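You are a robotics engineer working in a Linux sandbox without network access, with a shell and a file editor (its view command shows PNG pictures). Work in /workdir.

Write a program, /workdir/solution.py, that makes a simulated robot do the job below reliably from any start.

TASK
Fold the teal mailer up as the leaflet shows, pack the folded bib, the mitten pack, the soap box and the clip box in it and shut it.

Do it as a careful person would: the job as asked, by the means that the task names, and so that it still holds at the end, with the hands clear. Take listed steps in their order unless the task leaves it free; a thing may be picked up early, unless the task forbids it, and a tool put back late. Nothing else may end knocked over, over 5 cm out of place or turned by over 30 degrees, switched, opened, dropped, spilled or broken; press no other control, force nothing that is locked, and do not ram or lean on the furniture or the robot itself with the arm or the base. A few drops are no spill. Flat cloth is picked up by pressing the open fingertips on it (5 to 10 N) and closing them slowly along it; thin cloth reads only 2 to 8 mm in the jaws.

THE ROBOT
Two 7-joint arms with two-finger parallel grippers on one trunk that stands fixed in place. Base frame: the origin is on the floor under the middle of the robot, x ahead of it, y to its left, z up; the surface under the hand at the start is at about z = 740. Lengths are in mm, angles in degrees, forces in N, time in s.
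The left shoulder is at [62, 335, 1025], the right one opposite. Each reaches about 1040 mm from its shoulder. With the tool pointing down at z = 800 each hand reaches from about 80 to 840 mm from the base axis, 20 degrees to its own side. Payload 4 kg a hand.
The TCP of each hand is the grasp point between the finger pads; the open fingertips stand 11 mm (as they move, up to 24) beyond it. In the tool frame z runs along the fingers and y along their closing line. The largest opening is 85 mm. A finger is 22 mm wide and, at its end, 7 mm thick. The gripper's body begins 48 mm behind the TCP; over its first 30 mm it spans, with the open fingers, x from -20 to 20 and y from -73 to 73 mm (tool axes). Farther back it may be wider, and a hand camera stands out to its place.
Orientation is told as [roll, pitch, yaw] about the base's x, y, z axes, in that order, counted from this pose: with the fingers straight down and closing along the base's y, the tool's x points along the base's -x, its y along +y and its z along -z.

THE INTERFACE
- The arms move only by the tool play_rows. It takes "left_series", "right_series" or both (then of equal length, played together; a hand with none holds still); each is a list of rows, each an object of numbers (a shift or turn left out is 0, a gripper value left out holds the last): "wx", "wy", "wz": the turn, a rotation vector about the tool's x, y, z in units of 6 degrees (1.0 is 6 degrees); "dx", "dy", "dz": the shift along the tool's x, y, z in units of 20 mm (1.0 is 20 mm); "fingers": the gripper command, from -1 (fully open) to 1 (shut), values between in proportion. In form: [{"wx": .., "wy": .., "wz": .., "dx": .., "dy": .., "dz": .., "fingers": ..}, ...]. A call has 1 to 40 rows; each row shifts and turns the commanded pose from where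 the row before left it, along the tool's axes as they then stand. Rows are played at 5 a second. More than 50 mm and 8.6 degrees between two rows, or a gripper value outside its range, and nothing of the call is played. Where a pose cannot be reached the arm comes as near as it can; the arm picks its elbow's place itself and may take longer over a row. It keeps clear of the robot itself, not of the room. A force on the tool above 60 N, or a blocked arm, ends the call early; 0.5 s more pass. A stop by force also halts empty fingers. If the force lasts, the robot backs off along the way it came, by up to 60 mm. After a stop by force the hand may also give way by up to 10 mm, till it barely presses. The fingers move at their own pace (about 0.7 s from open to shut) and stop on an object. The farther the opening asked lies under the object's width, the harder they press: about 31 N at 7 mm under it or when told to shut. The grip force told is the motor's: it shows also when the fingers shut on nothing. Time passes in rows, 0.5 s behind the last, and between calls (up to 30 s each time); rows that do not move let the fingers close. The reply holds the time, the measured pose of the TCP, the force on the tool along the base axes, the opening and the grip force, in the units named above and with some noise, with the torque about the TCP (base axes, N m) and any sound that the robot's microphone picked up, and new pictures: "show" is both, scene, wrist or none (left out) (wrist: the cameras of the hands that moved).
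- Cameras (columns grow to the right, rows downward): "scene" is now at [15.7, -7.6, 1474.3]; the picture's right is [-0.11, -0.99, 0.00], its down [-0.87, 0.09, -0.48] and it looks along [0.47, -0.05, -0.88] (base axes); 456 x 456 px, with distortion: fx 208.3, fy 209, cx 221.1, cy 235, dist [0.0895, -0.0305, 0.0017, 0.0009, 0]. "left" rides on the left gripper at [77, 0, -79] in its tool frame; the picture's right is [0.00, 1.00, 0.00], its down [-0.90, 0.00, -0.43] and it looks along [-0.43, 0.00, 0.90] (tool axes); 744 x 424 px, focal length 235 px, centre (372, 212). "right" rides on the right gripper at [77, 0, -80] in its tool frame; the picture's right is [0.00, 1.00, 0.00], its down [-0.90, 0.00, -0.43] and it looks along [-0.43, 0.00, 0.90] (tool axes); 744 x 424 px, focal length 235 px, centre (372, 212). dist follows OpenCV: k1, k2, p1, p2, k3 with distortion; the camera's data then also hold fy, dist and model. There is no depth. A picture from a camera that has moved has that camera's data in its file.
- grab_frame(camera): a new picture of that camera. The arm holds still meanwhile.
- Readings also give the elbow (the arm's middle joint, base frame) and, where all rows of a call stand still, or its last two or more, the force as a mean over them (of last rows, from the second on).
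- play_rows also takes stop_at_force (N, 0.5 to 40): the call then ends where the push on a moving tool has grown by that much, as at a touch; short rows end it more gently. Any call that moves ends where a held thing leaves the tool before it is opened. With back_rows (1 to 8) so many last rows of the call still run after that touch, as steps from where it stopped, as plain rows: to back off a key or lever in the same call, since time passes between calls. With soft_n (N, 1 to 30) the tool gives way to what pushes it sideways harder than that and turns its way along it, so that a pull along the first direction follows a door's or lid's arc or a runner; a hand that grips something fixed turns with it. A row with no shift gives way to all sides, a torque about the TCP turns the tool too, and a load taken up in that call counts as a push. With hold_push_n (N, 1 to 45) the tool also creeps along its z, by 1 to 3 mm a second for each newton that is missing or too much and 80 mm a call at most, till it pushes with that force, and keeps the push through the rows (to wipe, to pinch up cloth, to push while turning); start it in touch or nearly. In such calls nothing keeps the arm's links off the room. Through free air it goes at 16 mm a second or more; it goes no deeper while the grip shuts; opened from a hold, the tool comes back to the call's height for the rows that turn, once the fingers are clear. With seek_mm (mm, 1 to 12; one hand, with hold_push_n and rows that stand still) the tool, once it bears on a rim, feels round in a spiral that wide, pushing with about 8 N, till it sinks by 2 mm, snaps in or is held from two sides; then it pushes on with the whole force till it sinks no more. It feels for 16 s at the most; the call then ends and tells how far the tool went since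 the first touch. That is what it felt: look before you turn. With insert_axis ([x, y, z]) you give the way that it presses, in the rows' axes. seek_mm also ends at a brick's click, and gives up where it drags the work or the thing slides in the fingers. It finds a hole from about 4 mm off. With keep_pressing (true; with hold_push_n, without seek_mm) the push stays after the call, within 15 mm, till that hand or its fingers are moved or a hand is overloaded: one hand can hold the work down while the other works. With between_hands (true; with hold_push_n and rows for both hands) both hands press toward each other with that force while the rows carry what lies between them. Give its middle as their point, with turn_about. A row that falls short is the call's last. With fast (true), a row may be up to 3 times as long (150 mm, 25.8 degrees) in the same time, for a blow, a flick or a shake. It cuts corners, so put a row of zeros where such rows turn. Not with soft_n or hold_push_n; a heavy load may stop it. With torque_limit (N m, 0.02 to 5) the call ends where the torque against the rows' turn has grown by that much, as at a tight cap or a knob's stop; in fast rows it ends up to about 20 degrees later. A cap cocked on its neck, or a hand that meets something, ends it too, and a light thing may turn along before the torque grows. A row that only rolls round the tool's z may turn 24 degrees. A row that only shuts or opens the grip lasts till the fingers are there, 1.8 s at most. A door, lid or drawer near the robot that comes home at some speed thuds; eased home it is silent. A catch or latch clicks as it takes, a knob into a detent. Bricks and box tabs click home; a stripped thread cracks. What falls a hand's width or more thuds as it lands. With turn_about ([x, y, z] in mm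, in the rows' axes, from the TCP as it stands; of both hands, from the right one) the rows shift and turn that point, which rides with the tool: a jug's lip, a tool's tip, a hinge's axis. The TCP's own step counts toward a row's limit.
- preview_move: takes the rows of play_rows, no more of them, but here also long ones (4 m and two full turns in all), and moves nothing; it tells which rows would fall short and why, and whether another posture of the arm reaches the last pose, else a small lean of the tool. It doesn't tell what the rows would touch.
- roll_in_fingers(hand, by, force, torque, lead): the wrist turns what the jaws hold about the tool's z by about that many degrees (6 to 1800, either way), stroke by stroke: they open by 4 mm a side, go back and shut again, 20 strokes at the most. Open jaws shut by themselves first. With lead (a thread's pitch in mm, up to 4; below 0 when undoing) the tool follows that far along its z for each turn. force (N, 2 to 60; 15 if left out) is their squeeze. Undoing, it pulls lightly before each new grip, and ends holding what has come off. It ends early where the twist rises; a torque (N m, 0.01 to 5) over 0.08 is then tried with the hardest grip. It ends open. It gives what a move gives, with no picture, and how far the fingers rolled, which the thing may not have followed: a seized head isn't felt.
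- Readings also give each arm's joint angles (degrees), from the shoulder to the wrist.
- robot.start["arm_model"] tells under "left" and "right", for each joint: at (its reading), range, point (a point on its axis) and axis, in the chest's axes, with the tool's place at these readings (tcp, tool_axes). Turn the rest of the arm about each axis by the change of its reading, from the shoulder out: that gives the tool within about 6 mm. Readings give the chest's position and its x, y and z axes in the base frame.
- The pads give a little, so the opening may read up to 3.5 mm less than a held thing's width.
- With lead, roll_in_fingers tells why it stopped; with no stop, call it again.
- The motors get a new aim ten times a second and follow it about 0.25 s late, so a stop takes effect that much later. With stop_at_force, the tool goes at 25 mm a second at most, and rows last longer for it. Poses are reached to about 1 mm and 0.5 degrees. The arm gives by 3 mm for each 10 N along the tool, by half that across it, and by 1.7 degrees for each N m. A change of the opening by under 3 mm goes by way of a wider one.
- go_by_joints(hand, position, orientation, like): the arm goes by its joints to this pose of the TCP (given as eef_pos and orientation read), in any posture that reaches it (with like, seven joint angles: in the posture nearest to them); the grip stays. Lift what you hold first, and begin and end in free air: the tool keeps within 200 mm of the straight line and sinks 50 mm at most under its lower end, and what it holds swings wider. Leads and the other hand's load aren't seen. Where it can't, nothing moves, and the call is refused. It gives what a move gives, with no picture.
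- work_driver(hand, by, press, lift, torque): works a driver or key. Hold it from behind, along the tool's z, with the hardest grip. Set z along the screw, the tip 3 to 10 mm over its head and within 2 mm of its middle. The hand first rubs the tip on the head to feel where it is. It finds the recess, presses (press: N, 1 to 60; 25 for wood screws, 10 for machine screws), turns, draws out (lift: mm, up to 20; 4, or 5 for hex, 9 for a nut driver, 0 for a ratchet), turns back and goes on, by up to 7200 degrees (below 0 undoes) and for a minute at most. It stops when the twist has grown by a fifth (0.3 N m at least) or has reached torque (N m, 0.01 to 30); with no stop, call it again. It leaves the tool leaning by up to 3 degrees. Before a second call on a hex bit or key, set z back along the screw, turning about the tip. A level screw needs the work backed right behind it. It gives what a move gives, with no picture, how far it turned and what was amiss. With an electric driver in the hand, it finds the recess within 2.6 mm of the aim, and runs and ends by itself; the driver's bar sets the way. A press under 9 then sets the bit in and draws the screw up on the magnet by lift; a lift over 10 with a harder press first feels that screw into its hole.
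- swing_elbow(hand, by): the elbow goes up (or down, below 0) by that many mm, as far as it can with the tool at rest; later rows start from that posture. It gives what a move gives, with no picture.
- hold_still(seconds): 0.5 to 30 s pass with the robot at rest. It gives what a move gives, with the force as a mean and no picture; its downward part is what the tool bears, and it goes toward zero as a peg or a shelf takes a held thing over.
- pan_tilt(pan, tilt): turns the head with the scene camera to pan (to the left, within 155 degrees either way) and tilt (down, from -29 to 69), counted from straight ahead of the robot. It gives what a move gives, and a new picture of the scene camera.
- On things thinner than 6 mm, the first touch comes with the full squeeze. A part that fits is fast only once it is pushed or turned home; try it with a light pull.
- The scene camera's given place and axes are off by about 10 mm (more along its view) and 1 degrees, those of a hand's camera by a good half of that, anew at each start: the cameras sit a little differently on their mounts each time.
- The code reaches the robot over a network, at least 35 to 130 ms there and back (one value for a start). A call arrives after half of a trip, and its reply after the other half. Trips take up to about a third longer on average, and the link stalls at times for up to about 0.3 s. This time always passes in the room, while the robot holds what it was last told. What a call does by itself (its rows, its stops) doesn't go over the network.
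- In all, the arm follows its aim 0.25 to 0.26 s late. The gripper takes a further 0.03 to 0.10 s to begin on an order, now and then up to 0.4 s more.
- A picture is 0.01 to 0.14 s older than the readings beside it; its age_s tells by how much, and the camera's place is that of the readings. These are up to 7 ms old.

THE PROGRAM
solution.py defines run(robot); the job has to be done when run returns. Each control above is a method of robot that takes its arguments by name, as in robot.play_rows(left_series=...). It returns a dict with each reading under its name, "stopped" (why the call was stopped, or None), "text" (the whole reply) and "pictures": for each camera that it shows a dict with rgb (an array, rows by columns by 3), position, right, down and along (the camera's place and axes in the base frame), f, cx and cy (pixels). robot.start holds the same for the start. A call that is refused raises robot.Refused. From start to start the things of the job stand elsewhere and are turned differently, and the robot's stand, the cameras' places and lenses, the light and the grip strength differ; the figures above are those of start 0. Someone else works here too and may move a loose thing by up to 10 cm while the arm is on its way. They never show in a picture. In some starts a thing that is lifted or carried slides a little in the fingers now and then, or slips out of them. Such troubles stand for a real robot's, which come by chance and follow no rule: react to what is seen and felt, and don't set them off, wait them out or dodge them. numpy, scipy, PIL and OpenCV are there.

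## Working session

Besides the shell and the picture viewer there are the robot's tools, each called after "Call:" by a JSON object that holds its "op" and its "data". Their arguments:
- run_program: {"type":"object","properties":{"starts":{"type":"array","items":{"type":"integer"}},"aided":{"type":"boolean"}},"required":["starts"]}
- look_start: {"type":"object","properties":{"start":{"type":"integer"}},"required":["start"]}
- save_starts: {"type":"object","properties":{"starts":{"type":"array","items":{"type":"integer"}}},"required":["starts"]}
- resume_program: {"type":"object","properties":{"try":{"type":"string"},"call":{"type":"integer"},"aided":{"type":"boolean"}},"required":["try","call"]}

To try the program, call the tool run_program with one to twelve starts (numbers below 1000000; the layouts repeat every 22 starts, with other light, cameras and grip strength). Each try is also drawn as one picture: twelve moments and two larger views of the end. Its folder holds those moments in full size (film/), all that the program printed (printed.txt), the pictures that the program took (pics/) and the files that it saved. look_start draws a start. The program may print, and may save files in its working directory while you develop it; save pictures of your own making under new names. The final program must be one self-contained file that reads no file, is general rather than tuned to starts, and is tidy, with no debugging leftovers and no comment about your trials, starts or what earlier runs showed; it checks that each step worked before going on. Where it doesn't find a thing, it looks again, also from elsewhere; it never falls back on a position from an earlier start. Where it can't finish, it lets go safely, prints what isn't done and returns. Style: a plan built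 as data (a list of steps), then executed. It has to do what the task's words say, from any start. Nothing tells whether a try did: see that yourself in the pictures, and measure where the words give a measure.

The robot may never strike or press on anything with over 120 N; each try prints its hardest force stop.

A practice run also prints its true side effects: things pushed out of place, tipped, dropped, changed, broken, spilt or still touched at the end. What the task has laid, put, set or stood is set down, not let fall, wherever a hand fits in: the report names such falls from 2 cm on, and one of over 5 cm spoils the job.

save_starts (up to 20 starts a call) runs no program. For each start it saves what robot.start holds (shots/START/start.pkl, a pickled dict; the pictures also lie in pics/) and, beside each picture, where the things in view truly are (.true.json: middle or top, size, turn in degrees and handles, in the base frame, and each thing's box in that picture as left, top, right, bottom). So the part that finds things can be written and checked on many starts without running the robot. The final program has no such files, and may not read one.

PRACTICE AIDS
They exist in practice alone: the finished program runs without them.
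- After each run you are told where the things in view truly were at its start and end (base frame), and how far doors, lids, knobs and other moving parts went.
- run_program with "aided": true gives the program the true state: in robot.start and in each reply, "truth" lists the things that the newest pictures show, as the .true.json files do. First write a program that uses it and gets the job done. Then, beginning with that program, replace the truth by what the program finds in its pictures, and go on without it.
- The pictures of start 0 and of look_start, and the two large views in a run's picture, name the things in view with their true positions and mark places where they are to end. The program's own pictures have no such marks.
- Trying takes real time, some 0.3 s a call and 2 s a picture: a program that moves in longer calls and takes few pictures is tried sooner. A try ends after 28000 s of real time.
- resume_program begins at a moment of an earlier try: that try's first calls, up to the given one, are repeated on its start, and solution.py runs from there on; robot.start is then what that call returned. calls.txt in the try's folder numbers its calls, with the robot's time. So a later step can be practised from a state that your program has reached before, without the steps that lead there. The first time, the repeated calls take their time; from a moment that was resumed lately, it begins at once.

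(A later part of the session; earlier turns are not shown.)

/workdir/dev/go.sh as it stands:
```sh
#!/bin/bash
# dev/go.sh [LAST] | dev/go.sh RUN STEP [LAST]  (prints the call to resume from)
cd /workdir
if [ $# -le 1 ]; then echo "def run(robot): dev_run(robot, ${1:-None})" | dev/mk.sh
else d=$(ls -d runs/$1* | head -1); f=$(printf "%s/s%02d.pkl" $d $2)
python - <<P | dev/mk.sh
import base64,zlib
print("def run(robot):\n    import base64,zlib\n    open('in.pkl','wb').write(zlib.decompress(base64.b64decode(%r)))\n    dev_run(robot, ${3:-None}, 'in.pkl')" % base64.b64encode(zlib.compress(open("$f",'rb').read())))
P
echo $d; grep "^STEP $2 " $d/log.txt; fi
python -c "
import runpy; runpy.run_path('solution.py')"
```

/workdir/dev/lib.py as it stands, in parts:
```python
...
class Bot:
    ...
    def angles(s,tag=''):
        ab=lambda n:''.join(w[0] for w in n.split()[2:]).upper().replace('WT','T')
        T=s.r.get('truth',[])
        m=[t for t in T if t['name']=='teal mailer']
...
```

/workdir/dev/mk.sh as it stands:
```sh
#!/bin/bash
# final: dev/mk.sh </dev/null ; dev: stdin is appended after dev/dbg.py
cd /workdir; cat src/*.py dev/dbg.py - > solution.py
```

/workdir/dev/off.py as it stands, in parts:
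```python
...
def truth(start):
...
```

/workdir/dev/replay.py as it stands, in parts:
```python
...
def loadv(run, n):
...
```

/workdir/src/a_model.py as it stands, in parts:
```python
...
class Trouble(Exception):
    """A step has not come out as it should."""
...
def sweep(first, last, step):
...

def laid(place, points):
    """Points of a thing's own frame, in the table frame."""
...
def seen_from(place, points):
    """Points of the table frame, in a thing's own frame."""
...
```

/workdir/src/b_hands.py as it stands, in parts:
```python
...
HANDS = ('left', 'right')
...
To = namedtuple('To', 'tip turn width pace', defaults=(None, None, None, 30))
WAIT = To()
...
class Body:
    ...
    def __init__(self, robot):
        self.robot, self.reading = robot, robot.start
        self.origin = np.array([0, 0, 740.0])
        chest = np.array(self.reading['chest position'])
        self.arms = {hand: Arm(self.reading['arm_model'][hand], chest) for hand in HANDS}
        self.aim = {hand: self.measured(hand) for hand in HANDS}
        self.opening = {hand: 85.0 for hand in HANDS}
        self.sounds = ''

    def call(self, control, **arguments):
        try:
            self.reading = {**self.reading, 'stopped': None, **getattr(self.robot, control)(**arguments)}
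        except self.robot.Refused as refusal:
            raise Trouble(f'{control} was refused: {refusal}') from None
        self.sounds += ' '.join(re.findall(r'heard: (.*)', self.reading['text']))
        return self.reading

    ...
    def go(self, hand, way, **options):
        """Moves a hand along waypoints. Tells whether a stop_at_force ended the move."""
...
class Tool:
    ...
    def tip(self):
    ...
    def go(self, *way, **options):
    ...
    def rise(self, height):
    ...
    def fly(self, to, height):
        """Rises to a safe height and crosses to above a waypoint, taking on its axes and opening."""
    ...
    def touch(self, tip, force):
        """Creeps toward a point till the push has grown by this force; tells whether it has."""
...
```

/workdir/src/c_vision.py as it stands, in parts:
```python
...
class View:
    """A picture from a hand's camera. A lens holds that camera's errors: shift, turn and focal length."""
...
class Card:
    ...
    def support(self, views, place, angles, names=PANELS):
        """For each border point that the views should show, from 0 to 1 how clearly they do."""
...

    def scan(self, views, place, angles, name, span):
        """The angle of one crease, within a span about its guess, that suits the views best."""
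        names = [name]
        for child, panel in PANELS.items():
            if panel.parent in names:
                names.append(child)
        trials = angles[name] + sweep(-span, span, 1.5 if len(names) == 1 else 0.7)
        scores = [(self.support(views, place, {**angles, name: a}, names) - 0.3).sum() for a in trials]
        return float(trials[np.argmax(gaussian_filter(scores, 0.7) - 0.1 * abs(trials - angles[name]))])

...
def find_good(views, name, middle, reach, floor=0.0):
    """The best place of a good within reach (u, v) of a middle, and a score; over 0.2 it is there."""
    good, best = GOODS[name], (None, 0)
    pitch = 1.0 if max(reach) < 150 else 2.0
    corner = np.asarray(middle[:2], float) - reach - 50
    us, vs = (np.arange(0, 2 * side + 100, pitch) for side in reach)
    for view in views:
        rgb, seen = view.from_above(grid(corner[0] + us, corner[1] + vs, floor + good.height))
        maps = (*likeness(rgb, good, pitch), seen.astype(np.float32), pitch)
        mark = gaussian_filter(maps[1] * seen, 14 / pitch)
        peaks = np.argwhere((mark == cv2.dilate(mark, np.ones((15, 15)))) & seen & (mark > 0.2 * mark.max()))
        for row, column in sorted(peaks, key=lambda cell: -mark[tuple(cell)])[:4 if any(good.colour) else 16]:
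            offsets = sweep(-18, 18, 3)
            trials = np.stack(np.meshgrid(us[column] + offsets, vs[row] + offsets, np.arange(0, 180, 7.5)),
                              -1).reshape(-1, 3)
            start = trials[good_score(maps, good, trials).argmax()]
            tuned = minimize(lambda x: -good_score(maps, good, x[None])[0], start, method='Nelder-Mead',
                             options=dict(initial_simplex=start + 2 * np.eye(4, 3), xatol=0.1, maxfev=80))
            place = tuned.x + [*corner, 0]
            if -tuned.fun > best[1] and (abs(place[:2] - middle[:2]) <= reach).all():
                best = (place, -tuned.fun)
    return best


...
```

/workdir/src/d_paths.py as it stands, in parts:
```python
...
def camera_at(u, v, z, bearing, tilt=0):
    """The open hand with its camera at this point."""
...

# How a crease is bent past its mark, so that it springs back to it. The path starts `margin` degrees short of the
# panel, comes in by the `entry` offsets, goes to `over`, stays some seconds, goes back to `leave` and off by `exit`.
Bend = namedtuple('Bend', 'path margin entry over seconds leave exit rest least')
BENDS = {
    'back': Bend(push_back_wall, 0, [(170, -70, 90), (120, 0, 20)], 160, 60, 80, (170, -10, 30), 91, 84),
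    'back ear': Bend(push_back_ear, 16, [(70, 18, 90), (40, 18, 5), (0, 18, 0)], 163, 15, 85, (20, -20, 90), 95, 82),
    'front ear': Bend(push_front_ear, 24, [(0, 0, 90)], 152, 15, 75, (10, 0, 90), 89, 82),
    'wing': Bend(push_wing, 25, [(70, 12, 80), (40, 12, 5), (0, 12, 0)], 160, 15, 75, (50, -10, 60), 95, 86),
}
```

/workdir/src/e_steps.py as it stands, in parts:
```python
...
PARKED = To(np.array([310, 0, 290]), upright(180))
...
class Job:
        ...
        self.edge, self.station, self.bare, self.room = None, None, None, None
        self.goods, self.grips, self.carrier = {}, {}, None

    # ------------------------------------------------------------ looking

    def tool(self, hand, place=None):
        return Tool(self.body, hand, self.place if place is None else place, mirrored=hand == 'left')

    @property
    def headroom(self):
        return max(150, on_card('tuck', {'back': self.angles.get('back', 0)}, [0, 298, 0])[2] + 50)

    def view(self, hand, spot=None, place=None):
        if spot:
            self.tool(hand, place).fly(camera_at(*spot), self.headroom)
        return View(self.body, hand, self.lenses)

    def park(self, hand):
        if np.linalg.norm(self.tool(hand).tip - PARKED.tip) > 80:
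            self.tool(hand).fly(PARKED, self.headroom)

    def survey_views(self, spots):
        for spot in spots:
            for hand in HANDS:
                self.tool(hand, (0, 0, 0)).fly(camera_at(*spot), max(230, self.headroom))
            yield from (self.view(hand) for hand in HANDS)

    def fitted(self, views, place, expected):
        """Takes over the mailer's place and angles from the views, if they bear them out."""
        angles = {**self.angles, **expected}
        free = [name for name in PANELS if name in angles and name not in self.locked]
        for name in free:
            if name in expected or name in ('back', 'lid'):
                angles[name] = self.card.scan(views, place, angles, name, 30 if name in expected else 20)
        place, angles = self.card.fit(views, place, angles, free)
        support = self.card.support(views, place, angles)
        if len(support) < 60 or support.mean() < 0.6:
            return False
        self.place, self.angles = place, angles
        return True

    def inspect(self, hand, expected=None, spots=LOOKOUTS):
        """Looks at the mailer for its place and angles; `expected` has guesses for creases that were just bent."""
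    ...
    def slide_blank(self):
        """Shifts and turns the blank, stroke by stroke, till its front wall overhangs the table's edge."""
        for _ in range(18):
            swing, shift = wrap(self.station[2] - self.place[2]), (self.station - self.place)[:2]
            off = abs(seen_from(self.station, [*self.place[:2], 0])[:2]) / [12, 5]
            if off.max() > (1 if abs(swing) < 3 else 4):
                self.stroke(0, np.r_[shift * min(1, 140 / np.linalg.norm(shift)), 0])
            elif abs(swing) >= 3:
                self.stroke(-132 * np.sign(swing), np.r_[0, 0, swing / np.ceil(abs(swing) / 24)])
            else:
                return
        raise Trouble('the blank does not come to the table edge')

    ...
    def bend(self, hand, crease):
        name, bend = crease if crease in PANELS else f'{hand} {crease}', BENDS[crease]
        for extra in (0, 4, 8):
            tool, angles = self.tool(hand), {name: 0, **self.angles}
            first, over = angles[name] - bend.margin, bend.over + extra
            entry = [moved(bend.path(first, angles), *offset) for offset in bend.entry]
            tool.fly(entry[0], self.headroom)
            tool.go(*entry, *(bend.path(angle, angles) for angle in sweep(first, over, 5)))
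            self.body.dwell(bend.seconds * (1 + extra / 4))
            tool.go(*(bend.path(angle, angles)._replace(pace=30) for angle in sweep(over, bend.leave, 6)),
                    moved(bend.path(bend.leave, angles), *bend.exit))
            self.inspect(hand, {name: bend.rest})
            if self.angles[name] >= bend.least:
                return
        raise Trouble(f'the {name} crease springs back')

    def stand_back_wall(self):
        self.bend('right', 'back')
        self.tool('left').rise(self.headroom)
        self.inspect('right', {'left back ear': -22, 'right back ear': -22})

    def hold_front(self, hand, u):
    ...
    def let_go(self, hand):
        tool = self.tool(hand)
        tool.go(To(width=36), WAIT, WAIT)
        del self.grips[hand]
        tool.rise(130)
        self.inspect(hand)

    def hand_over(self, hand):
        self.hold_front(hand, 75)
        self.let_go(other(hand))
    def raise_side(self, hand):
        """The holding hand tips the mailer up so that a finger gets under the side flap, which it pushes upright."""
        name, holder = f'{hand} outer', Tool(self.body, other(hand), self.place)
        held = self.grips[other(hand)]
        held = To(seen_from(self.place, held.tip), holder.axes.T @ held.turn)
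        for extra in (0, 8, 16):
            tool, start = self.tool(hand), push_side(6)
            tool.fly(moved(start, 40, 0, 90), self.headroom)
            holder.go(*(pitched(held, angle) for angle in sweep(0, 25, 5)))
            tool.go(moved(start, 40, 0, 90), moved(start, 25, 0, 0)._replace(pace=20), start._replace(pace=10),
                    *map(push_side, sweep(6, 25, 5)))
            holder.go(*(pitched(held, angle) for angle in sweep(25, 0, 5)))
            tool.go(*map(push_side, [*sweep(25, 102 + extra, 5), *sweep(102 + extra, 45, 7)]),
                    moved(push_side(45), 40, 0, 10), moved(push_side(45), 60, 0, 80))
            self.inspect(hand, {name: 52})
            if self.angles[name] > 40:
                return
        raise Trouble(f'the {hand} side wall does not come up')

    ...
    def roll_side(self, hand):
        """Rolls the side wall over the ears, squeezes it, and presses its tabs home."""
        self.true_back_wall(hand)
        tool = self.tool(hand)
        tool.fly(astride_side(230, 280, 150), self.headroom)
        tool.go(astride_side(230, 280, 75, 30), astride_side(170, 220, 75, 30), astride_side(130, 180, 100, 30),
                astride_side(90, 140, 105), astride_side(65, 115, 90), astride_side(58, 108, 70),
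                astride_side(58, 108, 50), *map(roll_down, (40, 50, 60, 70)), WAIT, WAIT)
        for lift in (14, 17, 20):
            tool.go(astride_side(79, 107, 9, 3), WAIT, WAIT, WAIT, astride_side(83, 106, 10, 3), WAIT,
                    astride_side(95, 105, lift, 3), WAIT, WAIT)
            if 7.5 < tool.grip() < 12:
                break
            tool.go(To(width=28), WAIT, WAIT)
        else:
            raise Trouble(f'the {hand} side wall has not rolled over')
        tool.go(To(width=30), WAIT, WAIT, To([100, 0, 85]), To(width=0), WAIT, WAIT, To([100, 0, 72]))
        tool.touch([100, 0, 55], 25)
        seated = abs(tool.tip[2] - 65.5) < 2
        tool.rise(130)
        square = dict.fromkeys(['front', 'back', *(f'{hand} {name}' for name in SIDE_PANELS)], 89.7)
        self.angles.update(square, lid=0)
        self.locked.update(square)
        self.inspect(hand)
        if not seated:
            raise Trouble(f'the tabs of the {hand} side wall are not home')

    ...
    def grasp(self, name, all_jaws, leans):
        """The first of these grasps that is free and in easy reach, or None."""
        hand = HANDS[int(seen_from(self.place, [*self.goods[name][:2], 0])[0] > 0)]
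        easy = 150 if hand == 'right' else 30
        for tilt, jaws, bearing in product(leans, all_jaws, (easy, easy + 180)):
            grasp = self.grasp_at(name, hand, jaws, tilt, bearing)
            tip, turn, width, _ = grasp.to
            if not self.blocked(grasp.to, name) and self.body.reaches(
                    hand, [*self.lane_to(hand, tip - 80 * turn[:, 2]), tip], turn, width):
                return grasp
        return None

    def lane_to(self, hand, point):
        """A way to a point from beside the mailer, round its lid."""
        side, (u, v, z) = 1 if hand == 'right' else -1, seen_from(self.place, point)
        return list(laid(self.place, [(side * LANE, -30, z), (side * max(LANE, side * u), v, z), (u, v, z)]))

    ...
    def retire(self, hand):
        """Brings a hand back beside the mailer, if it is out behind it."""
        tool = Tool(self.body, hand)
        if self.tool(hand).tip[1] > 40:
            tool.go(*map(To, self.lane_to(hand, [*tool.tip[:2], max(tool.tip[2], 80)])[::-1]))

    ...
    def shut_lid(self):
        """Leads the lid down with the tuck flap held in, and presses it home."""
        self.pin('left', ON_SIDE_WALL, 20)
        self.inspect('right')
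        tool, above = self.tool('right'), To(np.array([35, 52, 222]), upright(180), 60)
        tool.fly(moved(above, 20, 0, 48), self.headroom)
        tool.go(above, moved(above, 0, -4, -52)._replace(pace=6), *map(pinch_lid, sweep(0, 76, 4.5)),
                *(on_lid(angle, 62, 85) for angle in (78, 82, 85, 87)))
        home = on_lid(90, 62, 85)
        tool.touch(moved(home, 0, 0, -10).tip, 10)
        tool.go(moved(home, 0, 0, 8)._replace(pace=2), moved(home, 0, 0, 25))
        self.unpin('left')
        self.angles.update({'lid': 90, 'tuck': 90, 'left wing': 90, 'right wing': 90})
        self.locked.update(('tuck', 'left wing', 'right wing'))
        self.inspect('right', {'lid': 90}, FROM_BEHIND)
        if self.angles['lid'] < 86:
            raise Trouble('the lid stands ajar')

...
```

View /tmp/a.png

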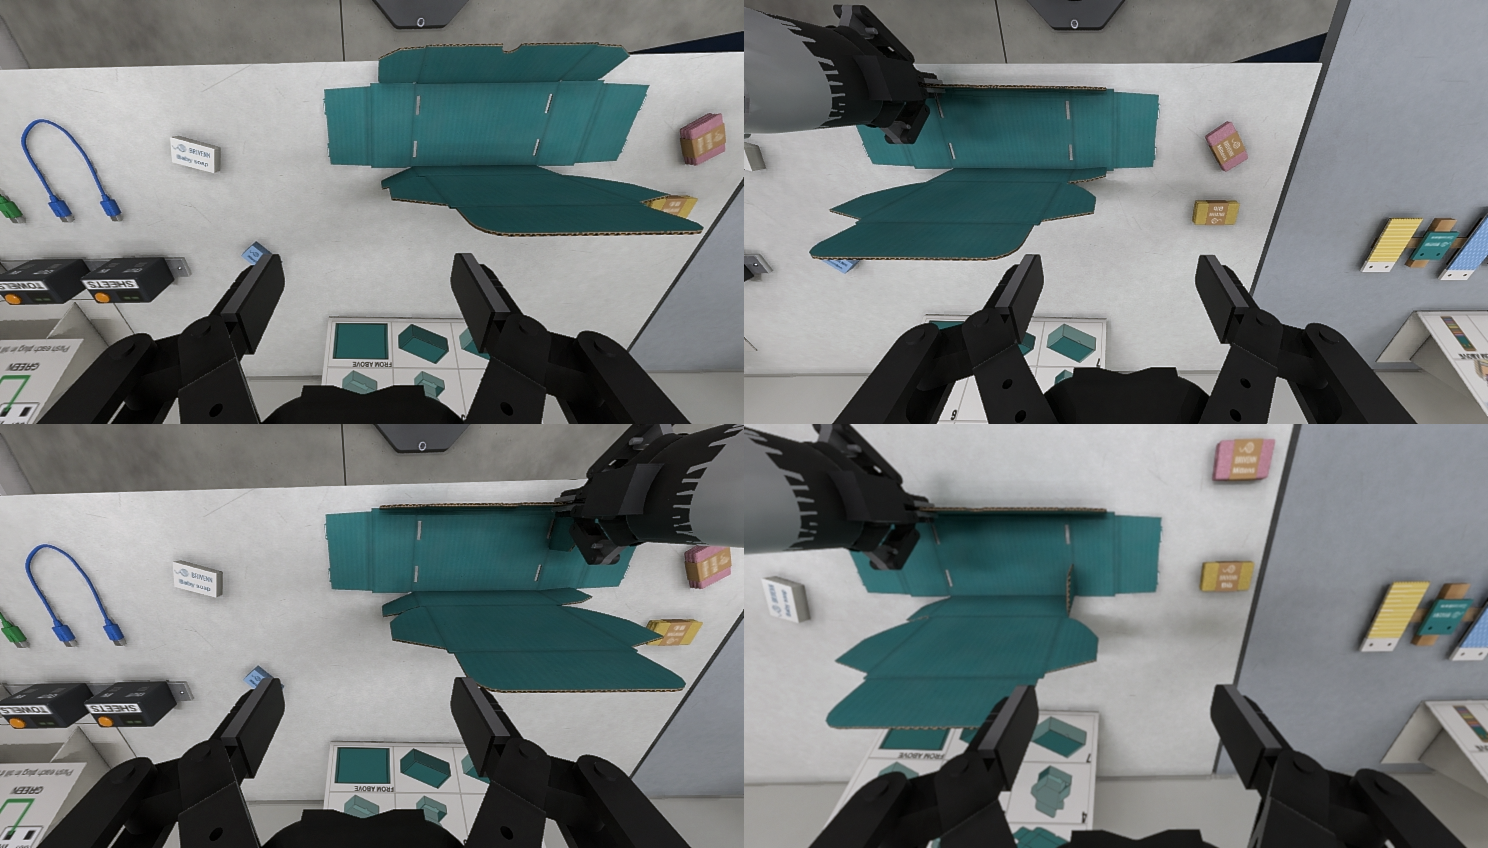

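```bash
cd /workdir; python - <<'E'
import re
def sub(f,a,b,n=1):
    s=open(f).read(); assert s.count(a)>=1,(f,a); open(f,'w').write(s.replace(a,b) if n==0 else s.replace(a,b,n))
V,E,D,B='src/c_vision.py','src/e_steps.py','src/d_paths.py','src/b_hands.py'
sub(V,'''    def scan(self, views, place, angles, name, span):
        """The angle of one crease, within a span about its guess, that suits the views best."""''','''    def scan(self, views, place, angles, name, low, high):
        """The angle of one crease, between two bounds, that suits the views best; near its guess if none does."""''')
sub(V,"trials = angles[name] + sweep(-span, span, 1.5 if len(names) == 1 else 0.7)","trials = sweep(low, high, 1.5 if len(names) == 1 else 0.7)")
sub(V,"and a score; over 0.2 it is there.","and a score of how well it fits.")
sub(E,'''            if name in expected or name in ('back', 'lid'):
                angles[name] = self.card.scan(views, place, angles, name, 30 if name in expected else 20)
''','''            if name in expected:
                low = min(self.angles.get(name, 0), angles[name] - 20) - 10
                angles[name] = self.card.scan(views, place, angles, name, low, angles[name] + 30)
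            elif name in ('back', 'lid'):
                angles[name] = self.card.scan(views, place, angles, name, angles[name] - 20, angles[name] + 20)
''')
sub(D,'''The path starts `margin` degrees short of the
# panel, comes in by the `entry` offsets, goes to `over`, stays some seconds, goes back to `leave` and off by `exit`.
Bend = namedtuple('Bend', 'path margin entry''','''The hand comes in by the `entry` offsets, follows
# the path from `first` to `over` degrees, stays some seconds, goes back to `leave` and off by `exit`.
Bend = namedtuple('Bend', 'path first entry''')
sub(D,"Bend(push_back_wall, 0,","Bend(push_back_wall, 90,")
sub(D,"Bend(push_back_ear, 16,","Bend(push_back_ear, -40,")
sub(D,"Bend(push_front_ear, 24,","Bend(push_front_ear, -24,")
sub(D,"Bend(push_wing, 25,","Bend(push_wing, -25,")
sub(E,'''            tool, angles = self.tool(hand), {name: 0, **self.angles}
            first, over = angles[name] - bend.margin, bend.over + extra
''','''            tool, angles = self.tool(hand), self.angles
            first, over = min(angles.get(name, 0), bend.first), bend.over + extra
''')
sub(E,'''        self.inspect('right', {'left back ear': -22, 'right back ear': -22})
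''','''        self.angles.update({'left back ear': -22, 'right back ear': -22})
        self.inspect('right')
''')
sub(E,'''            self.inspect(hand, {name: 52})
            if self.angles[name] > 40:''','''            self.inspect(hand, {name: 44})
            if self.angles[name] > 32:''')
sub(E,'''    def view(self, hand, spot=None, place=None):
        if spot:
            self.tool(hand, place).fly(camera_at(*spot), self.headroom)
        return View(self.body, hand, self.lenses)

    def park(self, hand):
        if np.linalg.norm(self.tool(hand).tip - PARKED.tip) > 80:
            self.tool(hand).fly(PARKED, self.headroom)
''','''    @property
    def bench(self):
        """The frame that the hands keep their ways in: the mailer's, or the station's while the blank lies flat."""
        return self.place if self.angles else self.station

    def view(self, hand, spot=None):
        if spot:
            self.tool(hand, (*self.place[:2], self.bench[2])).fly(camera_at(*spot), self.headroom)
        return View(self.body, hand, self.lenses)

    def park(self, hand):
        tool = self.tool(hand, self.bench)
        if np.linalg.norm(tool.tip - PARKED.tip) > 80:
            tool.fly(PARKED, self.headroom)
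''')
sub(E,"hand = HANDS[int(seen_from(self.place, [*self.goods[name][:2], 0])[0] > 0)]","hand = HANDS[int(seen_from(self.bench, [*self.goods[name][:2], 0])[0] > 0)]")
sub(E,"else -1, seen_from(self.place, point)\n        return list(laid(self.place,","else -1, seen_from(self.bench, point)\n        return list(laid(self.bench,")
sub(E,"if self.tool(hand).tip[1] > 40:","if self.tool(hand, self.bench).tip[1] > 40:")
sub(E,"        for _ in range(18):\n            swing","        for _ in range(26):\n            swing")
sub(B,"        self.sounds = ''\n","")
sub(B,"        self.sounds += ' '.join(re.findall(r'heard: (.*)', self.reading['text']))\n","")
E
cat > /tmp/a.py <<'E'
exec(open('/workdir/dev/replay.py').read())
for run,n,ex in (('056_start0',128,{'left back ear':95}),('056_start0',138,{'left front ear':89}),('056_start0',159,{'right back ear':95}),('056_start0',169,{'right front ear':89}),('056_start0',179,{'right outer':44}),('056_start0',108,{'back':91}),('056_start0',99,{'back':36,'front':57}),
   ('056_start18',166,{'left back ear':95}),('056_start18',176,{'left front ear':89}),('056_start18',197,{'right back ear':95}),('056_start18',207,{'right front ear':89}),('056_start18',238,{'left outer':44}),('056_start18',439,{'left wing':95}),('056_start18',460,{'right wing':95}),('056_start18',471,{'tuck':59}),('056_start18',496,{'lid':90})):
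    job,v,T,true=loadv(run,n); t0=time.time()
    for k in ex:
        if 'back ear' in k: job.angles[k]=-22
        if k=='lid': job.angles[k]=0
    ok=job.fitted([v],job.place,ex); print(run,n,ex,ok,{k:round(job.angles[k]) for k in ex}, {k:(job.card.support([v],job.place,job.angles,[k]).mean().round(2),len(job.card.support([v],job.place,job.angles,[k]))) for k in ex},round(time.time()-t0,1))
E
python /tmp/a.py
```

```text
056_start0 128 {'left back ear': 95} True {'left back ear': 6} {'left back ear': (np.float32(1.0), 22)} 3.6
056_start0 138 {'left front ear': 89} True {'left front ear': 92} {'left front ear': (np.float32(0.95), 32)} 3.1
056_start0 159 {'right back ear': 95} True {'right back ear': 88} {'right back ear': (np.float32(0.89), 67)} 2.8
056_start0 169 {'right front ear': 89} True {'right front ear': 94} {'right front ear': (np.float32(0.99), 32)} 3.1
056_start0 179 {'right outer': 44} True {'right outer': 43} {'right outer': (np.float32(0.98), 50)} 3.5
056_start0 108 {'back': 91} True {'back': 93} {'back': (np.float32(0.25), 1)} 3.0
056_start0 99 {'back': 36, 'front': 57} True {'back': 36, 'front': 55} {'back': (np.float32(0.92), 12), 'front': (np.float32(0.91), 53)} 3.9
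056_start18 166 {'left back ear': 95} True {'left back ear': 85} {'left back ear': (np.float32(0.86), 64)} 3.4
056_start18 176 {'left front ear': 89} True {'left front ear': 94} {'left front ear': (np.float32(0.93), 32)} 3.3
056_start18 197 {'right back ear': 95} True {'right back ear': 89} {'right back ear': (np.float32(0.92), 67)} 3.7
056_start18 207 {'right front ear': 89} True {'right front ear': 91} {'right front ear': (np.float32(0.97), 32)} 2.9
056_start18 238 {'left outer': 44} True {'left outer': 42} {'left outer': (np.float32(0.93), 50)} 4.2
056_start18 439 {'left wing': 95} True {'left wing': 95} {'left wing': (np.float32(0.84), 76)} 2.0
056_start18 460 {'right wing': 95} True {'right wing': 93} {'right wing': (np.float32(0.88), 76)} 1.9
056_start18 471 {'tuck': 59} True {'tuck': 61} {'tuck': (np.float32(0.86), 165)} 2.2
056_start18 496 {'lid': 90} True {'lid': 91} {'lid': (np.float32(0.71), 3)} 3.3
```

```bash
cd /workdir; python - <<'E'
def sub(f,a,b,n=1):
    s=open(f).read(); assert s.count(a)>=1,(f,a); open(f,'w').write(s.replace(a,b,n))
E='src/e_steps.py'
sub(E,'''        tool.go(To(width=30), WAIT, WAIT, To([100, 0, 85]), To(width=0), WAIT, WAIT, To([100, 0, 72]))
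        tool.touch([100, 0, 55], 25)
        seated = abs(tool.tip[2] - 65.5) < 2
        tool.rise(130)
''','''        tool.go(To(width=30), WAIT, WAIT, To([100, 0, 85]), To(width=0), WAIT, WAIT)
        for force in (25, 32, 40):
            tool.go(To([100, 0, 74]))
            tool.touch([100, 0, 50], force)
            if abs(tool.tip[2] - 65.5) < 2:
                break
        else:
            raise Trouble(f'the tabs of the {hand} side wall are not home')
        tool.rise(130)
''')
sub(E,'''        self.inspect(hand)
        if not seated:
            raise Trouble(f'the tabs of the {hand} side wall are not home')
''','''        self.inspect(hand)
''')
sub(E,"self.angles.update({'lid': 90, 'tuck': 90,","self.angles.update({'tuck': 90,")
E
dev/go.sh
```

```text
(no output)
```

Call:
{"op": "run_program", "data": {"starts": [0,1,2,4,5,6,8,9,10,11,12,13], "aided": true}}

```text
start 0: the program ran to its end; ended at 1522 s after 456 calls; force stops 0; side effects: none; picture: runs/057_start0/film.png
truly, at the start (base frame, mm): teal mailer middle [590.0, -63.0, 741.0], turned -107.0 degrees; folded bib middle [553.0, 210.0, 748.0], turned -49.0 degrees; teal mailer inside top [594.0, -64.0, 743.0], turned -107.0 degrees; mitten pack middle [537.0, 321.0, 748.0], turned 35.0 degrees; soap box middle [542.0, -471.0, 749.0], turned 72.0 degrees; clip box middle [746.0, -412.0, 748.0], turned 40.0 degrees; teal mailer right inner wall middle [530.0, -258.0, 741.0], turned to 0.0 degrees (shut 90.0, open 0.0); teal mailer right wall top middle [540.0, -225.0, 741.0], turned to 0.0 degrees (shut 90.0, open 0.0); teal mailer right outer wall middle [550.0, -192.0, 741.0], turned to -0.0 degrees (shut 90.0, open 0.0); teal mailer right back ear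 middle [640.0, -211.0, 741.0], turned to 0.0 degrees (shut 90.0, open 0.0); teal mailer right front ear middle [466.0, -157.0, 741.0], turned to -0.0 degrees (shut 90.0, open 0.0); teal mailer left front ear middle [541.0, 85.0, 741.0], turned to -0.0 degrees (shut 90.0, open 0.0); teal mailer front wall middle [503.0, -36.0, 741.0], turned to 0.0 degrees (shut 90.0, open 0.0); teal mailer right lid wing middle [731.0, -227.0, 741.0], turned to 0.0 degrees (shut 90.0, open 0.0); teal mailer left outer wall middle [630.0, 66.0, 741.0], turned to -0.0 degrees (shut 90.0, open 0.0); teal mailer left wall top middle [640.0, 99.0, 741.0], turned to 0.0 degrees (shut 90.0, open 0.0)
truly, at the end (base frame, mm): teal mailer middle [479.0, -35.0, 741.0], turned -96.0 degrees; folded bib middle [495.0, 26.0, 751.0], turned 170.0 degrees; teal mailer inside top [483.0, -35.0, 743.0], turned -96.0 degrees; mitten pack middle [488.0, -94.0, 751.0], turned -1.0 degrees; soap box middle [510.0, -36.0, 752.0], turned -96.0 degrees; clip box middle [466.0, -33.0, 751.0], turned 84.0 degrees; teal mailer left lid wing middle [505.0, 54.0, 853.0], turned to 92.2 degrees (shut 90.0, open 0.0); teal mailer left wall top middle [489.0, 65.0, 804.0], turned to 90.7 degrees (shut 90.0, open 0.0); teal mailer left outer wall middle [490.0, 68.0, 773.0], turned to 89.6 degrees (shut 90.0, open 0.0); teal mailer left inner wall middle [489.0, 61.0, 773.0], turned to 88.7 degrees (shut 90.0, open 0.0); teal mailer tuck flap middle [470.0, -34.0, 919.0], turned to 61.5 degrees (shut 90.0, open 0.0); teal mailer lid middle [518.0, -39.0, 860.0], turned to 19.0 degrees (shut 90.0, open 0.0); teal mailer right lid wing middle [487.0, -126.0, 853.0], turned to 95.2 degrees (shut 90.0, open 0.0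); teal mailer back wall middle [539.0, -41.0, 773.0], turned to 91.2 degrees (shut 90.0, open 0.0); teal mailer front wall middle [419.0, -29.0, 773.0], turned to 89.4 degrees (shut 90.0, open 0.0); teal mailer right wall top middle [469.0, -134.0, 804.0], turned to 92.3 degrees (shut 90.0, open 0.0)
truly, parts that move: teal mailer right inner wall turns from 90 (shut) to 0 (open) degrees: 0 at the start, 0 to 109.6 on the way, 87.1 at the end; teal mailer right wall top turns from 90 (shut) to 0 (open) degrees: 0 at the start, 0 to 98.4 on the way, 92.3 at the end; teal mailer right outer wall turns from 90 (shut) to 0 (open) degrees: -0 at the start, -0 to 90.2 on the way, 89.6 at the end; teal mailer right back ear turns from 90 (shut) to 0 (open) degrees: 0 at the start, -28 to 150.7 on the way, 89.5 at the end; teal mailer right front ear turns from 90 (shut) to 0 (open) degrees: -0 at the start, -0 to 152.1 on the way, 89.5 at the end; teal mailer left front ear turns from 90 (shut) to 0 (open) degrees: -0 at the start, -0 to 149.5 on the way, 89.5 at the end; teal mailer front wall turns from 90 (shut) to 0 (open) degrees: 0 at the start, 0 to 90.3 on the way, 89.4 at the end; teal mailer right lid wing turns from 90 (shut) to 0 (open) degrees: 0 at the start, 0 to 162.5 on the way, 95.2 at the end
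30 shut the lid TROUBLE the lid stands ajar

start 1: the program ran to its end; ended at 704 s after 173 calls; force stops 1, the hardest at 65 N; side effects: gift mailer front is still touched; picture: runs/057_start1/film.png
truly, at the start (base frame, mm): teal mailer middle [592.0, -10.0, 741.0], turned -126.0 degrees; folded bib middle [777.0, 320.0, 748.0], turned -109.0 degrees; teal mailer inside top [596.0, -13.0, 743.0], turned -126.0 degrees; mitten pack middle [556.0, 374.0, 748.0], turned -51.0 degrees; soap box middle [564.0, -260.0, 749.0], turned -29.0 degrees; clip box middle [558.0, -346.0, 748.0], turned -23.0 degrees; teal mailer right wall top middle [494.0, -149.0, 741.0], turned to 0.0 degrees (shut 90.0, open 0.0); teal mailer right inner wall middle [474.0, -176.0, 741.0], turned to 0.0 degrees (shut 90.0, open 0.0); teal mailer right outer wall middle [514.0, -120.0, 741.0], turned to -0.0 degrees (shut 90.0, open 0.0); teal mailer right back ear middle [592.0, -166.0, 741.0], turned to 0.0 degrees (shut 90.0, open 0.0); teal mailer right front ear middle [445.0, -61.0, 741.0], turned to -0.0 degrees (shut 90.0, open 0.0); teal mailer left front ear middle [593.0, 146.0, 741.0], turned to -0.0 degrees (shut 90.0, open 0.0); teal mailer right lid wing middle [674.0, -211.0, 741.0], turned to 0.0 degrees (shut 90.0, open 0.0); teal mailer back wall middle [667.0, -64.0, 741.0], turned to -0.0 degrees (shut 90.0, open 0.0); teal mailer front wall middle [518.0, 43.0, 741.0], turned to 0.0 degrees (shut 90.0, open 0.0); teal mailer lid middle [741.0, -117.0, 741.0], turned to -0.0 degrees (shut 90.0, open 0.0)
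truly, at the end (base frame, mm): teal mailer middle [512.0, 21.0, 742.0], turned -91.0 degrees; folded bib middle [777.0, 320.0, 748.0], turned -109.0 degrees; teal mailer inside top [516.0, 21.0, 743.0], turned -91.0 degrees; mitten pack middle [556.0, 374.0, 748.0], turned -51.0 degrees; soap box middle [564.0, -260.0, 749.0], turned -29.0 degrees; clip box middle [558.0, -346.0, 748.0], turned -23.0 degrees; teal mailer left front ear middle [479.0, 121.0, 772.0], turned to 90.7 degrees (shut 90.0, open 0.0); teal mailer right back ear middle [600.0, -107.0, 749.0], turned to -1.5 degrees (shut 90.0, open 0.0); teal mailer front wall middle [451.0, 21.0, 773.0], turned to 89.3 degrees (shut 90.0, open 0.0); teal mailer right lid wing middle [689.0, -97.0, 773.0], turned to -0.7 degrees (shut 90.0, open 0.0); teal mailer left outer wall middle [513.0, 156.0, 742.0], turned to 0.2 degrees (shut 90.0, open 0.0); teal mailer right inner wall middle [509.0, -183.0, 742.0], turned to -0.0 degrees (shut 90.0, open 0.0); teal mailer right wall top middle [510.0, -149.0, 742.0], turned to -0.0 degrees (shut 90.0, open 0.0); teal mailer right outer wall middle [510.0, -114.0, 742.0], turned to 0.1 degrees (shut 90.0, open 0.0); teal mailer left wall top middle [514.0, 191.0, 742.0], turned to 0.1 degrees (shut 90.0, open 0.0); teal mailer left back ear middle [595.0, 121.0, 775.0], turned to 86.8 degrees (shut 90.0, open 0.0)
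truly, parts that move: teal mailer right wall top turns from 90 (shut) to 0 (open) degrees: 0 at the start, 0 to 0 on the way, -0 at the end; teal mailer right inner wall turns from 90 (shut) to 0 (open) degrees: 0 at the start, 0 to 0 on the way, -0 at the end; teal mailer right outer wall turns from 90 (shut) to 0 (open) degrees: -0 at the start, -0 to 0.6 on the way, 0.1 at the end; teal mailer right back ear turns from 90 (shut) to 0 (open) degrees: 0 at the start, -46.1 to 0.1 on the way, -1.5 at the end; teal mailer right front ear turns from 90 (shut) to 0 (open) degrees: -0 at the start, -0 to -0 on the way, -0 at the end; teal mailer left front ear turns from 90 (shut) to 0 (open) degrees: -0 at the start, -0 to 153.7 on the way, 90.7 at the end; teal mailer right lid wing turns from 90 (shut) to 0 (open) degrees: 0 at the start, -0.7 to 0.2 on the way, -0.7 at the end; teal mailer back wall turns from 90 (shut) to 0 (open) degrees: -0 at the start, -0 to 152.4 on the way, 14.3 at the end
10 fold the right back ear in TROUBLE the right hand was stopped: stopped in row 9 (right hand): the force on the tool passed its limit at 65 N (the readings are from after the stop); the commanded pose is now the measured one

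start 2: the program ran to its end; ended at 594 s after 128 calls; force stops 0; side effects: none; picture: runs/057_start2/film.png
truly, at the start (base frame, mm): teal mailer middle [525.0, 111.0, 741.0], turned -96.0 degrees; folded bib middle [780.0, 312.0, 748.0], turned 17.0 degrees; teal mailer inside top [529.0, 111.0, 743.0], turned -96.0 degrees; mitten pack middle [753.0, 444.0, 748.0], turned 39.0 degrees; soap box middle [781.0, -232.0, 749.0], turned 75.0 degrees; clip box middle [684.0, -184.0, 748.0], turned -49.0 degrees; teal mailer right inner wall middle [505.0, -92.0, 741.0], turned to 0.0 degrees (shut 90.0, open 0.0); teal mailer right wall top middle [508.0, -58.0, 741.0], turned to 0.0 degrees (shut 90.0, open 0.0); teal mailer right outer wall middle [512.0, -23.0, 741.0], turned to -0.0 degrees (shut 90.0, open 0.0); teal mailer left inner wall middle [545.0, 314.0, 741.0], turned to 0.0 degrees (shut 90.0, open 0.0); teal mailer right back ear middle [603.0, -24.0, 741.0], turned to 0.0 degrees (shut 90.0, open 0.0); teal mailer left wall top middle [542.0, 280.0, 741.0], turned to 0.0 degrees (shut 90.0, open 0.0); teal mailer left outer wall middle [538.0, 246.0, 741.0], turned to -0.0 degrees (shut 90.0, open 0.0); teal mailer right front ear middle [422.0, -6.0, 741.0], turned to -0.0 degrees (shut 90.0, open 0.0); teal mailer left front ear middle [447.0, 246.0, 741.0], turned to -0.0 degrees (shut 90.0, open 0.0); teal mailer left back ear middle [628.0, 229.0, 741.0], turned to 0.0 degrees (shut 90.0, open 0.0)
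truly, at the end (base frame, mm): teal mailer middle [525.0, 111.0, 741.0], turned -96.0 degrees; folded bib middle [780.0, 312.0, 748.0], turned 17.0 degrees; teal mailer inside top [529.0, 111.0, 743.0], turned -96.0 degrees; mitten pack middle [753.0, 444.0, 748.0], turned 39.0 degrees; soap box middle [781.0, -232.0, 749.0], turned 75.0 degrees; clip box middle [684.0, -184.0, 748.0], turned -49.0 degrees; teal mailer left lid wing middle [719.0, 208.0, 741.0], turned to 0.0 degrees (shut 90.0, open 0.0); teal mailer left back ear middle [628.0, 229.0, 741.0], turned to 0.0 degrees (shut 90.0, open 0.0); teal mailer lid middle [707.0, 93.0, 741.0], turned to -0.0 degrees (shut 90.0, open 0.0); teal mailer left outer wall middle [538.0, 246.0, 741.0], turned to -0.0 degrees (shut 90.0, open 0.0); teal mailer back wall middle [617.0, 102.0, 741.0], turned to -0.0 degrees (shut 90.0, open 0.0); teal mailer left wall top middle [542.0, 280.0, 741.0], turned to 0.0 degrees (shut 90.0, open 0.0); teal mailer left inner wall middle [545.0, 314.0, 741.0], turned to 0.0 degrees (shut 90.0, open 0.0); teal mailer tuck flap middle [793.0, 85.0, 741.0], turned to -0.0 degrees (shut 90.0, open 0.0); teal mailer right lid wing middle [696.0, -22.0, 741.0], turned to 0.0 degrees (shut 90.0, open 0.0); teal mailer right back ear middle [603.0, -24.0, 741.0], turned to 0.0 degrees (shut 90.0, open 0.0)
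truly, parts that move: teal mailer right inner wall turns from 90 (shut) to 0 (open) degrees: 0 at the start, 0 to 0 on the way, 0 at the end; teal mailer right wall top turns from 90 (shut) to 0 (open) degrees: 0 at the start, 0 to 0 on the way, 0 at the end; teal mailer right outer wall turns from 90 (shut) to 0 (open) degrees: -0 at the start, -0 to -0 on the way, -0 at the end; teal mailer left inner wall turns from 90 (shut) to 0 (open) degrees: 0 at the start, 0 to 0 on the way, 0 at the end; teal mailer right back ear turns from 90 (shut) to 0 (open) degrees: 0 at the start, 0 to 0 on the way, 0 at the end; teal mailer left wall top turns from 90 (shut) to 0 (open) degrees: 0 at the start, 0 to 0 on the way, 0 at the end; teal mailer left outer wall turns from 90 (shut) to 0 (open) degrees: -0 at the start, -0 to -0 on the way, -0 at the end; teal mailer right front ear turns from 90 (shut) to 0 (open) degrees: -0 at the start, -0 to -0 on the way, -0 at the end
1 set aside goods that lie in the way TROUBLE the soap box is not to be picked up

start 4: the program ran to its end; ended at 1504 s after 453 calls; force stops 0; side effects: none; picture: runs/057_start4/film.png
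truly, at the start (base frame, mm): teal mailer middle [521.0, 4.0, 741.0], turned -104.0 degrees; folded bib middle [800.0, 197.0, 748.0], turned 98.0 degrees; teal mailer inside top [524.0, 3.0, 743.0], turned -104.0 degrees; mitten pack middle [626.0, 332.0, 748.0], turned -22.0 degrees; soap box middle [503.0, -457.0, 749.0], turned -31.0 degrees; clip box middle [572.0, -364.0, 748.0], turned 160.0 degrees; teal mailer left wall top middle [563.0, 168.0, 741.0], turned to 0.0 degrees (shut 90.0, open 0.0); teal mailer left outer wall middle [554.0, 134.0, 741.0], turned to -0.0 degrees (shut 90.0, open 0.0); teal mailer left front ear middle [464.0, 149.0, 741.0], turned to -0.0 degrees (shut 90.0, open 0.0); teal mailer left inner wall middle [572.0, 201.0, 741.0], turned to 0.0 degrees (shut 90.0, open 0.0); teal mailer right inner wall middle [470.0, -194.0, 741.0], turned to 0.0 degrees (shut 90.0, open 0.0); teal mailer right wall top middle [478.0, -161.0, 741.0], turned to 0.0 degrees (shut 90.0, open 0.0); teal mailer left back ear middle [640.0, 104.0, 741.0], turned to 0.0 degrees (shut 90.0, open 0.0); teal mailer right outer wall middle [487.0, -127.0, 741.0], turned to -0.0 degrees (shut 90.0, open 0.0); teal mailer front wall middle [432.0, 26.0, 741.0], turned to 0.0 degrees (shut 90.0, open 0.0); teal mailer right back ear middle [577.0, -142.0, 741.0], turned to 0.0 degrees (shut 90.0, open 0.0)
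truly, at the end (base frame, mm): teal mailer middle [498.0, -6.0, 741.0], turned -94.0 degrees; folded bib middle [508.0, 52.0, 751.0], turned 175.0 degrees; teal mailer inside top [502.0, -6.0, 743.0], turned -94.0 degrees; mitten pack middle [497.0, -67.0, 751.0], turned 177.0 degrees; soap box middle [526.0, -8.0, 752.0], turned 86.0 degrees; clip box middle [483.0, -3.0, 751.0], turned -94.0 degrees; teal mailer left lid wing middle [519.0, 83.0, 851.0], turned to 95.3 degrees (shut 90.0, open 0.0); teal mailer left wall top middle [505.0, 94.0, 805.0], turned to 90.1 degrees (shut 90.0, open 0.0); teal mailer left outer wall middle [505.0, 98.0, 773.0], turned to 89.6 degrees (shut 90.0, open 0.0); teal mailer left inner wall middle [504.0, 90.0, 773.0], turned to 89.3 degrees (shut 90.0, open 0.0); teal mailer tuck flap middle [485.0, -5.0, 917.0], turned to 60.6 degrees (shut 90.0, open 0.0); teal mailer lid middle [535.0, -8.0, 859.0], turned to 20.9 degrees (shut 90.0, open 0.0); teal mailer right lid wing middle [508.0, -97.0, 851.0], turned to 93.8 degrees (shut 90.0, open 0.0); teal mailer front wall middle [438.0, -2.0, 773.0], turned to 89.3 degrees (shut 90.0, open 0.0); teal mailer back wall middle [558.0, -10.0, 773.0], turned to 91.2 degrees (shut 90.0, open 0.0); teal mailer right wall top middle [492.0, -106.0, 805.0], turned to 90.2 degrees (shut 90.0, open 0.0)
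truly, parts that move: teal mailer left wall top turns from 90 (shut) to 0 (open) degrees: 0 at the start, -0.5 to 99.4 on the way, 90.1 at the end; teal mailer left outer wall turns from 90 (shut) to 0 (open) degrees: -0 at the start, -0.3 to 90.4 on the way, 89.6 at the end; teal mailer left front ear turns from 90 (shut) to 0 (open) degrees: -0 at the start, -0 to 154.1 on the way, 89.6 at the end; teal mailer left inner wall turns from 90 (shut) to 0 (open) degrees: 0 at the start, 0 to 109.7 on the way, 89.3 at the end; teal mailer right inner wall turns from 90 (shut) to 0 (open) degrees: 0 at the start, 0 to 109.6 on the way, 89.1 at the end; teal mailer right wall top turns from 90 (shut) to 0 (open) degrees: 0 at the start, -0.1 to 99.4 on the way, 90.2 at the end; teal mailer left back ear turns from 90 (shut) to 0 (open) degrees: 0 at the start, -44.4 to 145.9 on the way, 89.5 at the end; teal mailer right outer wall turns from 90 (shut) to 0 (open) degrees: -0 at the start, -0 to 90.4 on the way, 89.6 at the end
30 shut the lid TROUBLE the lid stands ajar

start 5: the program ran to its end; ended at 1576 s after 460 calls; force stops 0; side effects: none; picture: runs/057_start5/film.png
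truly, at the start (base frame, mm): teal mailer middle [511.0, 45.0, 741.0], turned -79.0 degrees; folded bib middle [766.0, 286.0, 748.0], turned -63.0 degrees; teal mailer inside top [515.0, 46.0, 743.0], turned -79.0 degrees; mitten pack middle [704.0, 449.0, 748.0], turned -52.0 degrees; soap box middle [754.0, -278.0, 749.0], turned 170.0 degrees; clip box middle [668.0, -199.0, 748.0], turned -65.0 degrees; teal mailer left inner wall middle [472.0, 246.0, 741.0], turned to 0.0 degrees (shut 90.0, open 0.0); teal mailer left wall top middle [478.0, 212.0, 741.0], turned to 0.0 degrees (shut 90.0, open 0.0); teal mailer left outer wall middle [485.0, 178.0, 741.0], turned to -0.0 degrees (shut 90.0, open 0.0); teal mailer left back ear middle [576.0, 187.0, 741.0], turned to 0.0 degrees (shut 90.0, open 0.0); teal mailer left front ear middle [398.0, 152.0, 741.0], turned to -0.0 degrees (shut 90.0, open 0.0); teal mailer left lid wing middle [669.0, 194.0, 741.0], turned to 0.0 degrees (shut 90.0, open 0.0); teal mailer right front ear middle [447.0, -97.0, 741.0], turned to -0.0 degrees (shut 90.0, open 0.0); teal mailer right outer wall middle [537.0, -87.0, 741.0], turned to -0.0 degrees (shut 90.0, open 0.0); teal mailer right wall top middle [544.0, -121.0, 741.0], turned to 0.0 degrees (shut 90.0, open 0.0); teal mailer right inner wall middle [551.0, -155.0, 741.0], turned to 0.0 degrees (shut 90.0, open 0.0)
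truly, at the end (base frame, mm): teal mailer middle [511.0, -6.0, 741.0], turned -92.0 degrees; folded bib middle [523.0, 55.0, 751.0], turned -6.0 degrees; teal mailer inside top [515.0, -6.0, 743.0], turned -92.0 degrees; mitten pack middle [517.0, -68.0, 751.0], turned 179.0 degrees; soap box middle [538.0, -7.0, 752.0], turned 88.0 degrees; clip box middle [495.0, -4.0, 751.0], turned -93.0 degrees; teal mailer right wall top middle [507.0, -106.0, 805.0], turned to 87.9 degrees (shut 90.0, open 0.0); teal mailer left wall top middle [515.0, 94.0, 804.0], turned to 91.9 degrees (shut 90.0, open 0.0); teal mailer right outer wall middle [507.0, -109.0, 773.0], turned to 89.6 degrees (shut 90.0, open 0.0); teal mailer right lid wing middle [508.0, -96.0, 779.0], turned to 93.8 degrees (shut 90.0, open 0.0); teal mailer right inner wall middle [507.0, -102.0, 774.0], turned to 91.4 degrees (shut 90.0, open 0.0); teal mailer right front ear middle [472.0, -104.0, 773.0], turned to 89.5 degrees (shut 90.0, open 0.0); teal mailer right back ear middle [540.0, -107.0, 771.0], turned to 89.5 degrees (shut 90.0, open 0.0); teal mailer left outer wall middle [515.0, 98.0, 773.0], turned to 89.6 degrees (shut 90.0, open 0.0); teal mailer left lid wing middle [515.0, 85.0, 779.0], turned to 93.1 degrees (shut 90.0, open 0.0); teal mailer left inner wall middle [515.0, 91.0, 773.0], turned to 87.4 degrees (shut 90.0, open 0.0)
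truly, parts that move: teal mailer left inner wall turns from 90 (shut) to 0 (open) degrees: 0 at the start, 0 to 108.8 on the way, 87.4 at the end; teal mailer left wall top turns from 90 (shut) to 0 (open) degrees: 0 at the start, -0.5 to 98.3 on the way, 91.9 at the end; teal mailer left outer wall turns from 90 (shut) to 0 (open) degrees: -0 at the start, -0 to 90.4 on the way, 89.6 at the end; teal mailer left back ear turns from 90 (shut) to 0 (open) degrees: 0 at the start, -27.9 to 145.4 on the way, 89.5 at the end; teal mailer left front ear turns from 90 (shut) to 0 (open) degrees: -0 at the start, -0 to 153.1 on the way, 89.7 at the end; teal mailer left lid wing turns from 90 (shut) to 0 (open) degrees: 0 at the start, 0 to 160.9 on the way, 93.1 at the end; teal mailer right front ear turns from 90 (shut) to 0 (open) degrees: -0 at the start, -0 to 151.4 on the way, 89.5 at the end; teal mailer right outer wall turns from 90 (shut) to 0 (open) degrees: -0 at the start, -0 to 90 on the way, 89.6 at the end
done 2038s

start 6: the program ran to its end; ended at 1725 s after 542 calls; force stops 0; side effects: none; picture: runs/057_start6/film.png
truly, at the start (base frame, mm): teal mailer middle [534.0, 91.0, 741.0], turned -103.0 degrees; folded bib middle [658.0, 369.0, 748.0], turned 20.0 degrees; teal mailer inside top [538.0, 90.0, 743.0], turned -103.0 degrees; mitten pack middle [471.0, 342.0, 748.0], turned 138.0 degrees; soap box middle [455.0, -220.0, 749.0], turned -133.0 degrees; clip box middle [757.0, -150.0, 748.0], turned 120.0 degrees; teal mailer left inner wall middle [581.0, 290.0, 741.0], turned to 0.0 degrees (shut 90.0, open 0.0); teal mailer left wall top middle [573.0, 256.0, 741.0], turned to 0.0 degrees (shut 90.0, open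 0.0); teal mailer left front ear middle [475.0, 235.0, 741.0], turned to -0.0 degrees (shut 90.0, open 0.0); teal mailer left outer wall middle [565.0, 222.0, 741.0], turned to -0.0 degrees (shut 90.0, open 0.0); teal mailer right inner wall middle [487.0, -108.0, 741.0], turned to 0.0 degrees (shut 90.0, open 0.0); teal mailer right wall top middle [495.0, -74.0, 741.0], turned to 0.0 degrees (shut 90.0, open 0.0); teal mailer right outer wall middle [503.0, -41.0, 741.0], turned to -0.0 degrees (shut 90.0, open 0.0); teal mailer left back ear middle [651.0, 194.0, 741.0], turned to 0.0 degrees (shut 90.0, open 0.0); teal mailer right front ear middle [416.0, -12.0, 741.0], turned to -0.0 degrees (shut 90.0, open 0.0); teal mailer right back ear middle [593.0, -53.0, 741.0], turned to 0.0 degrees (shut 90.0, open 0.0)
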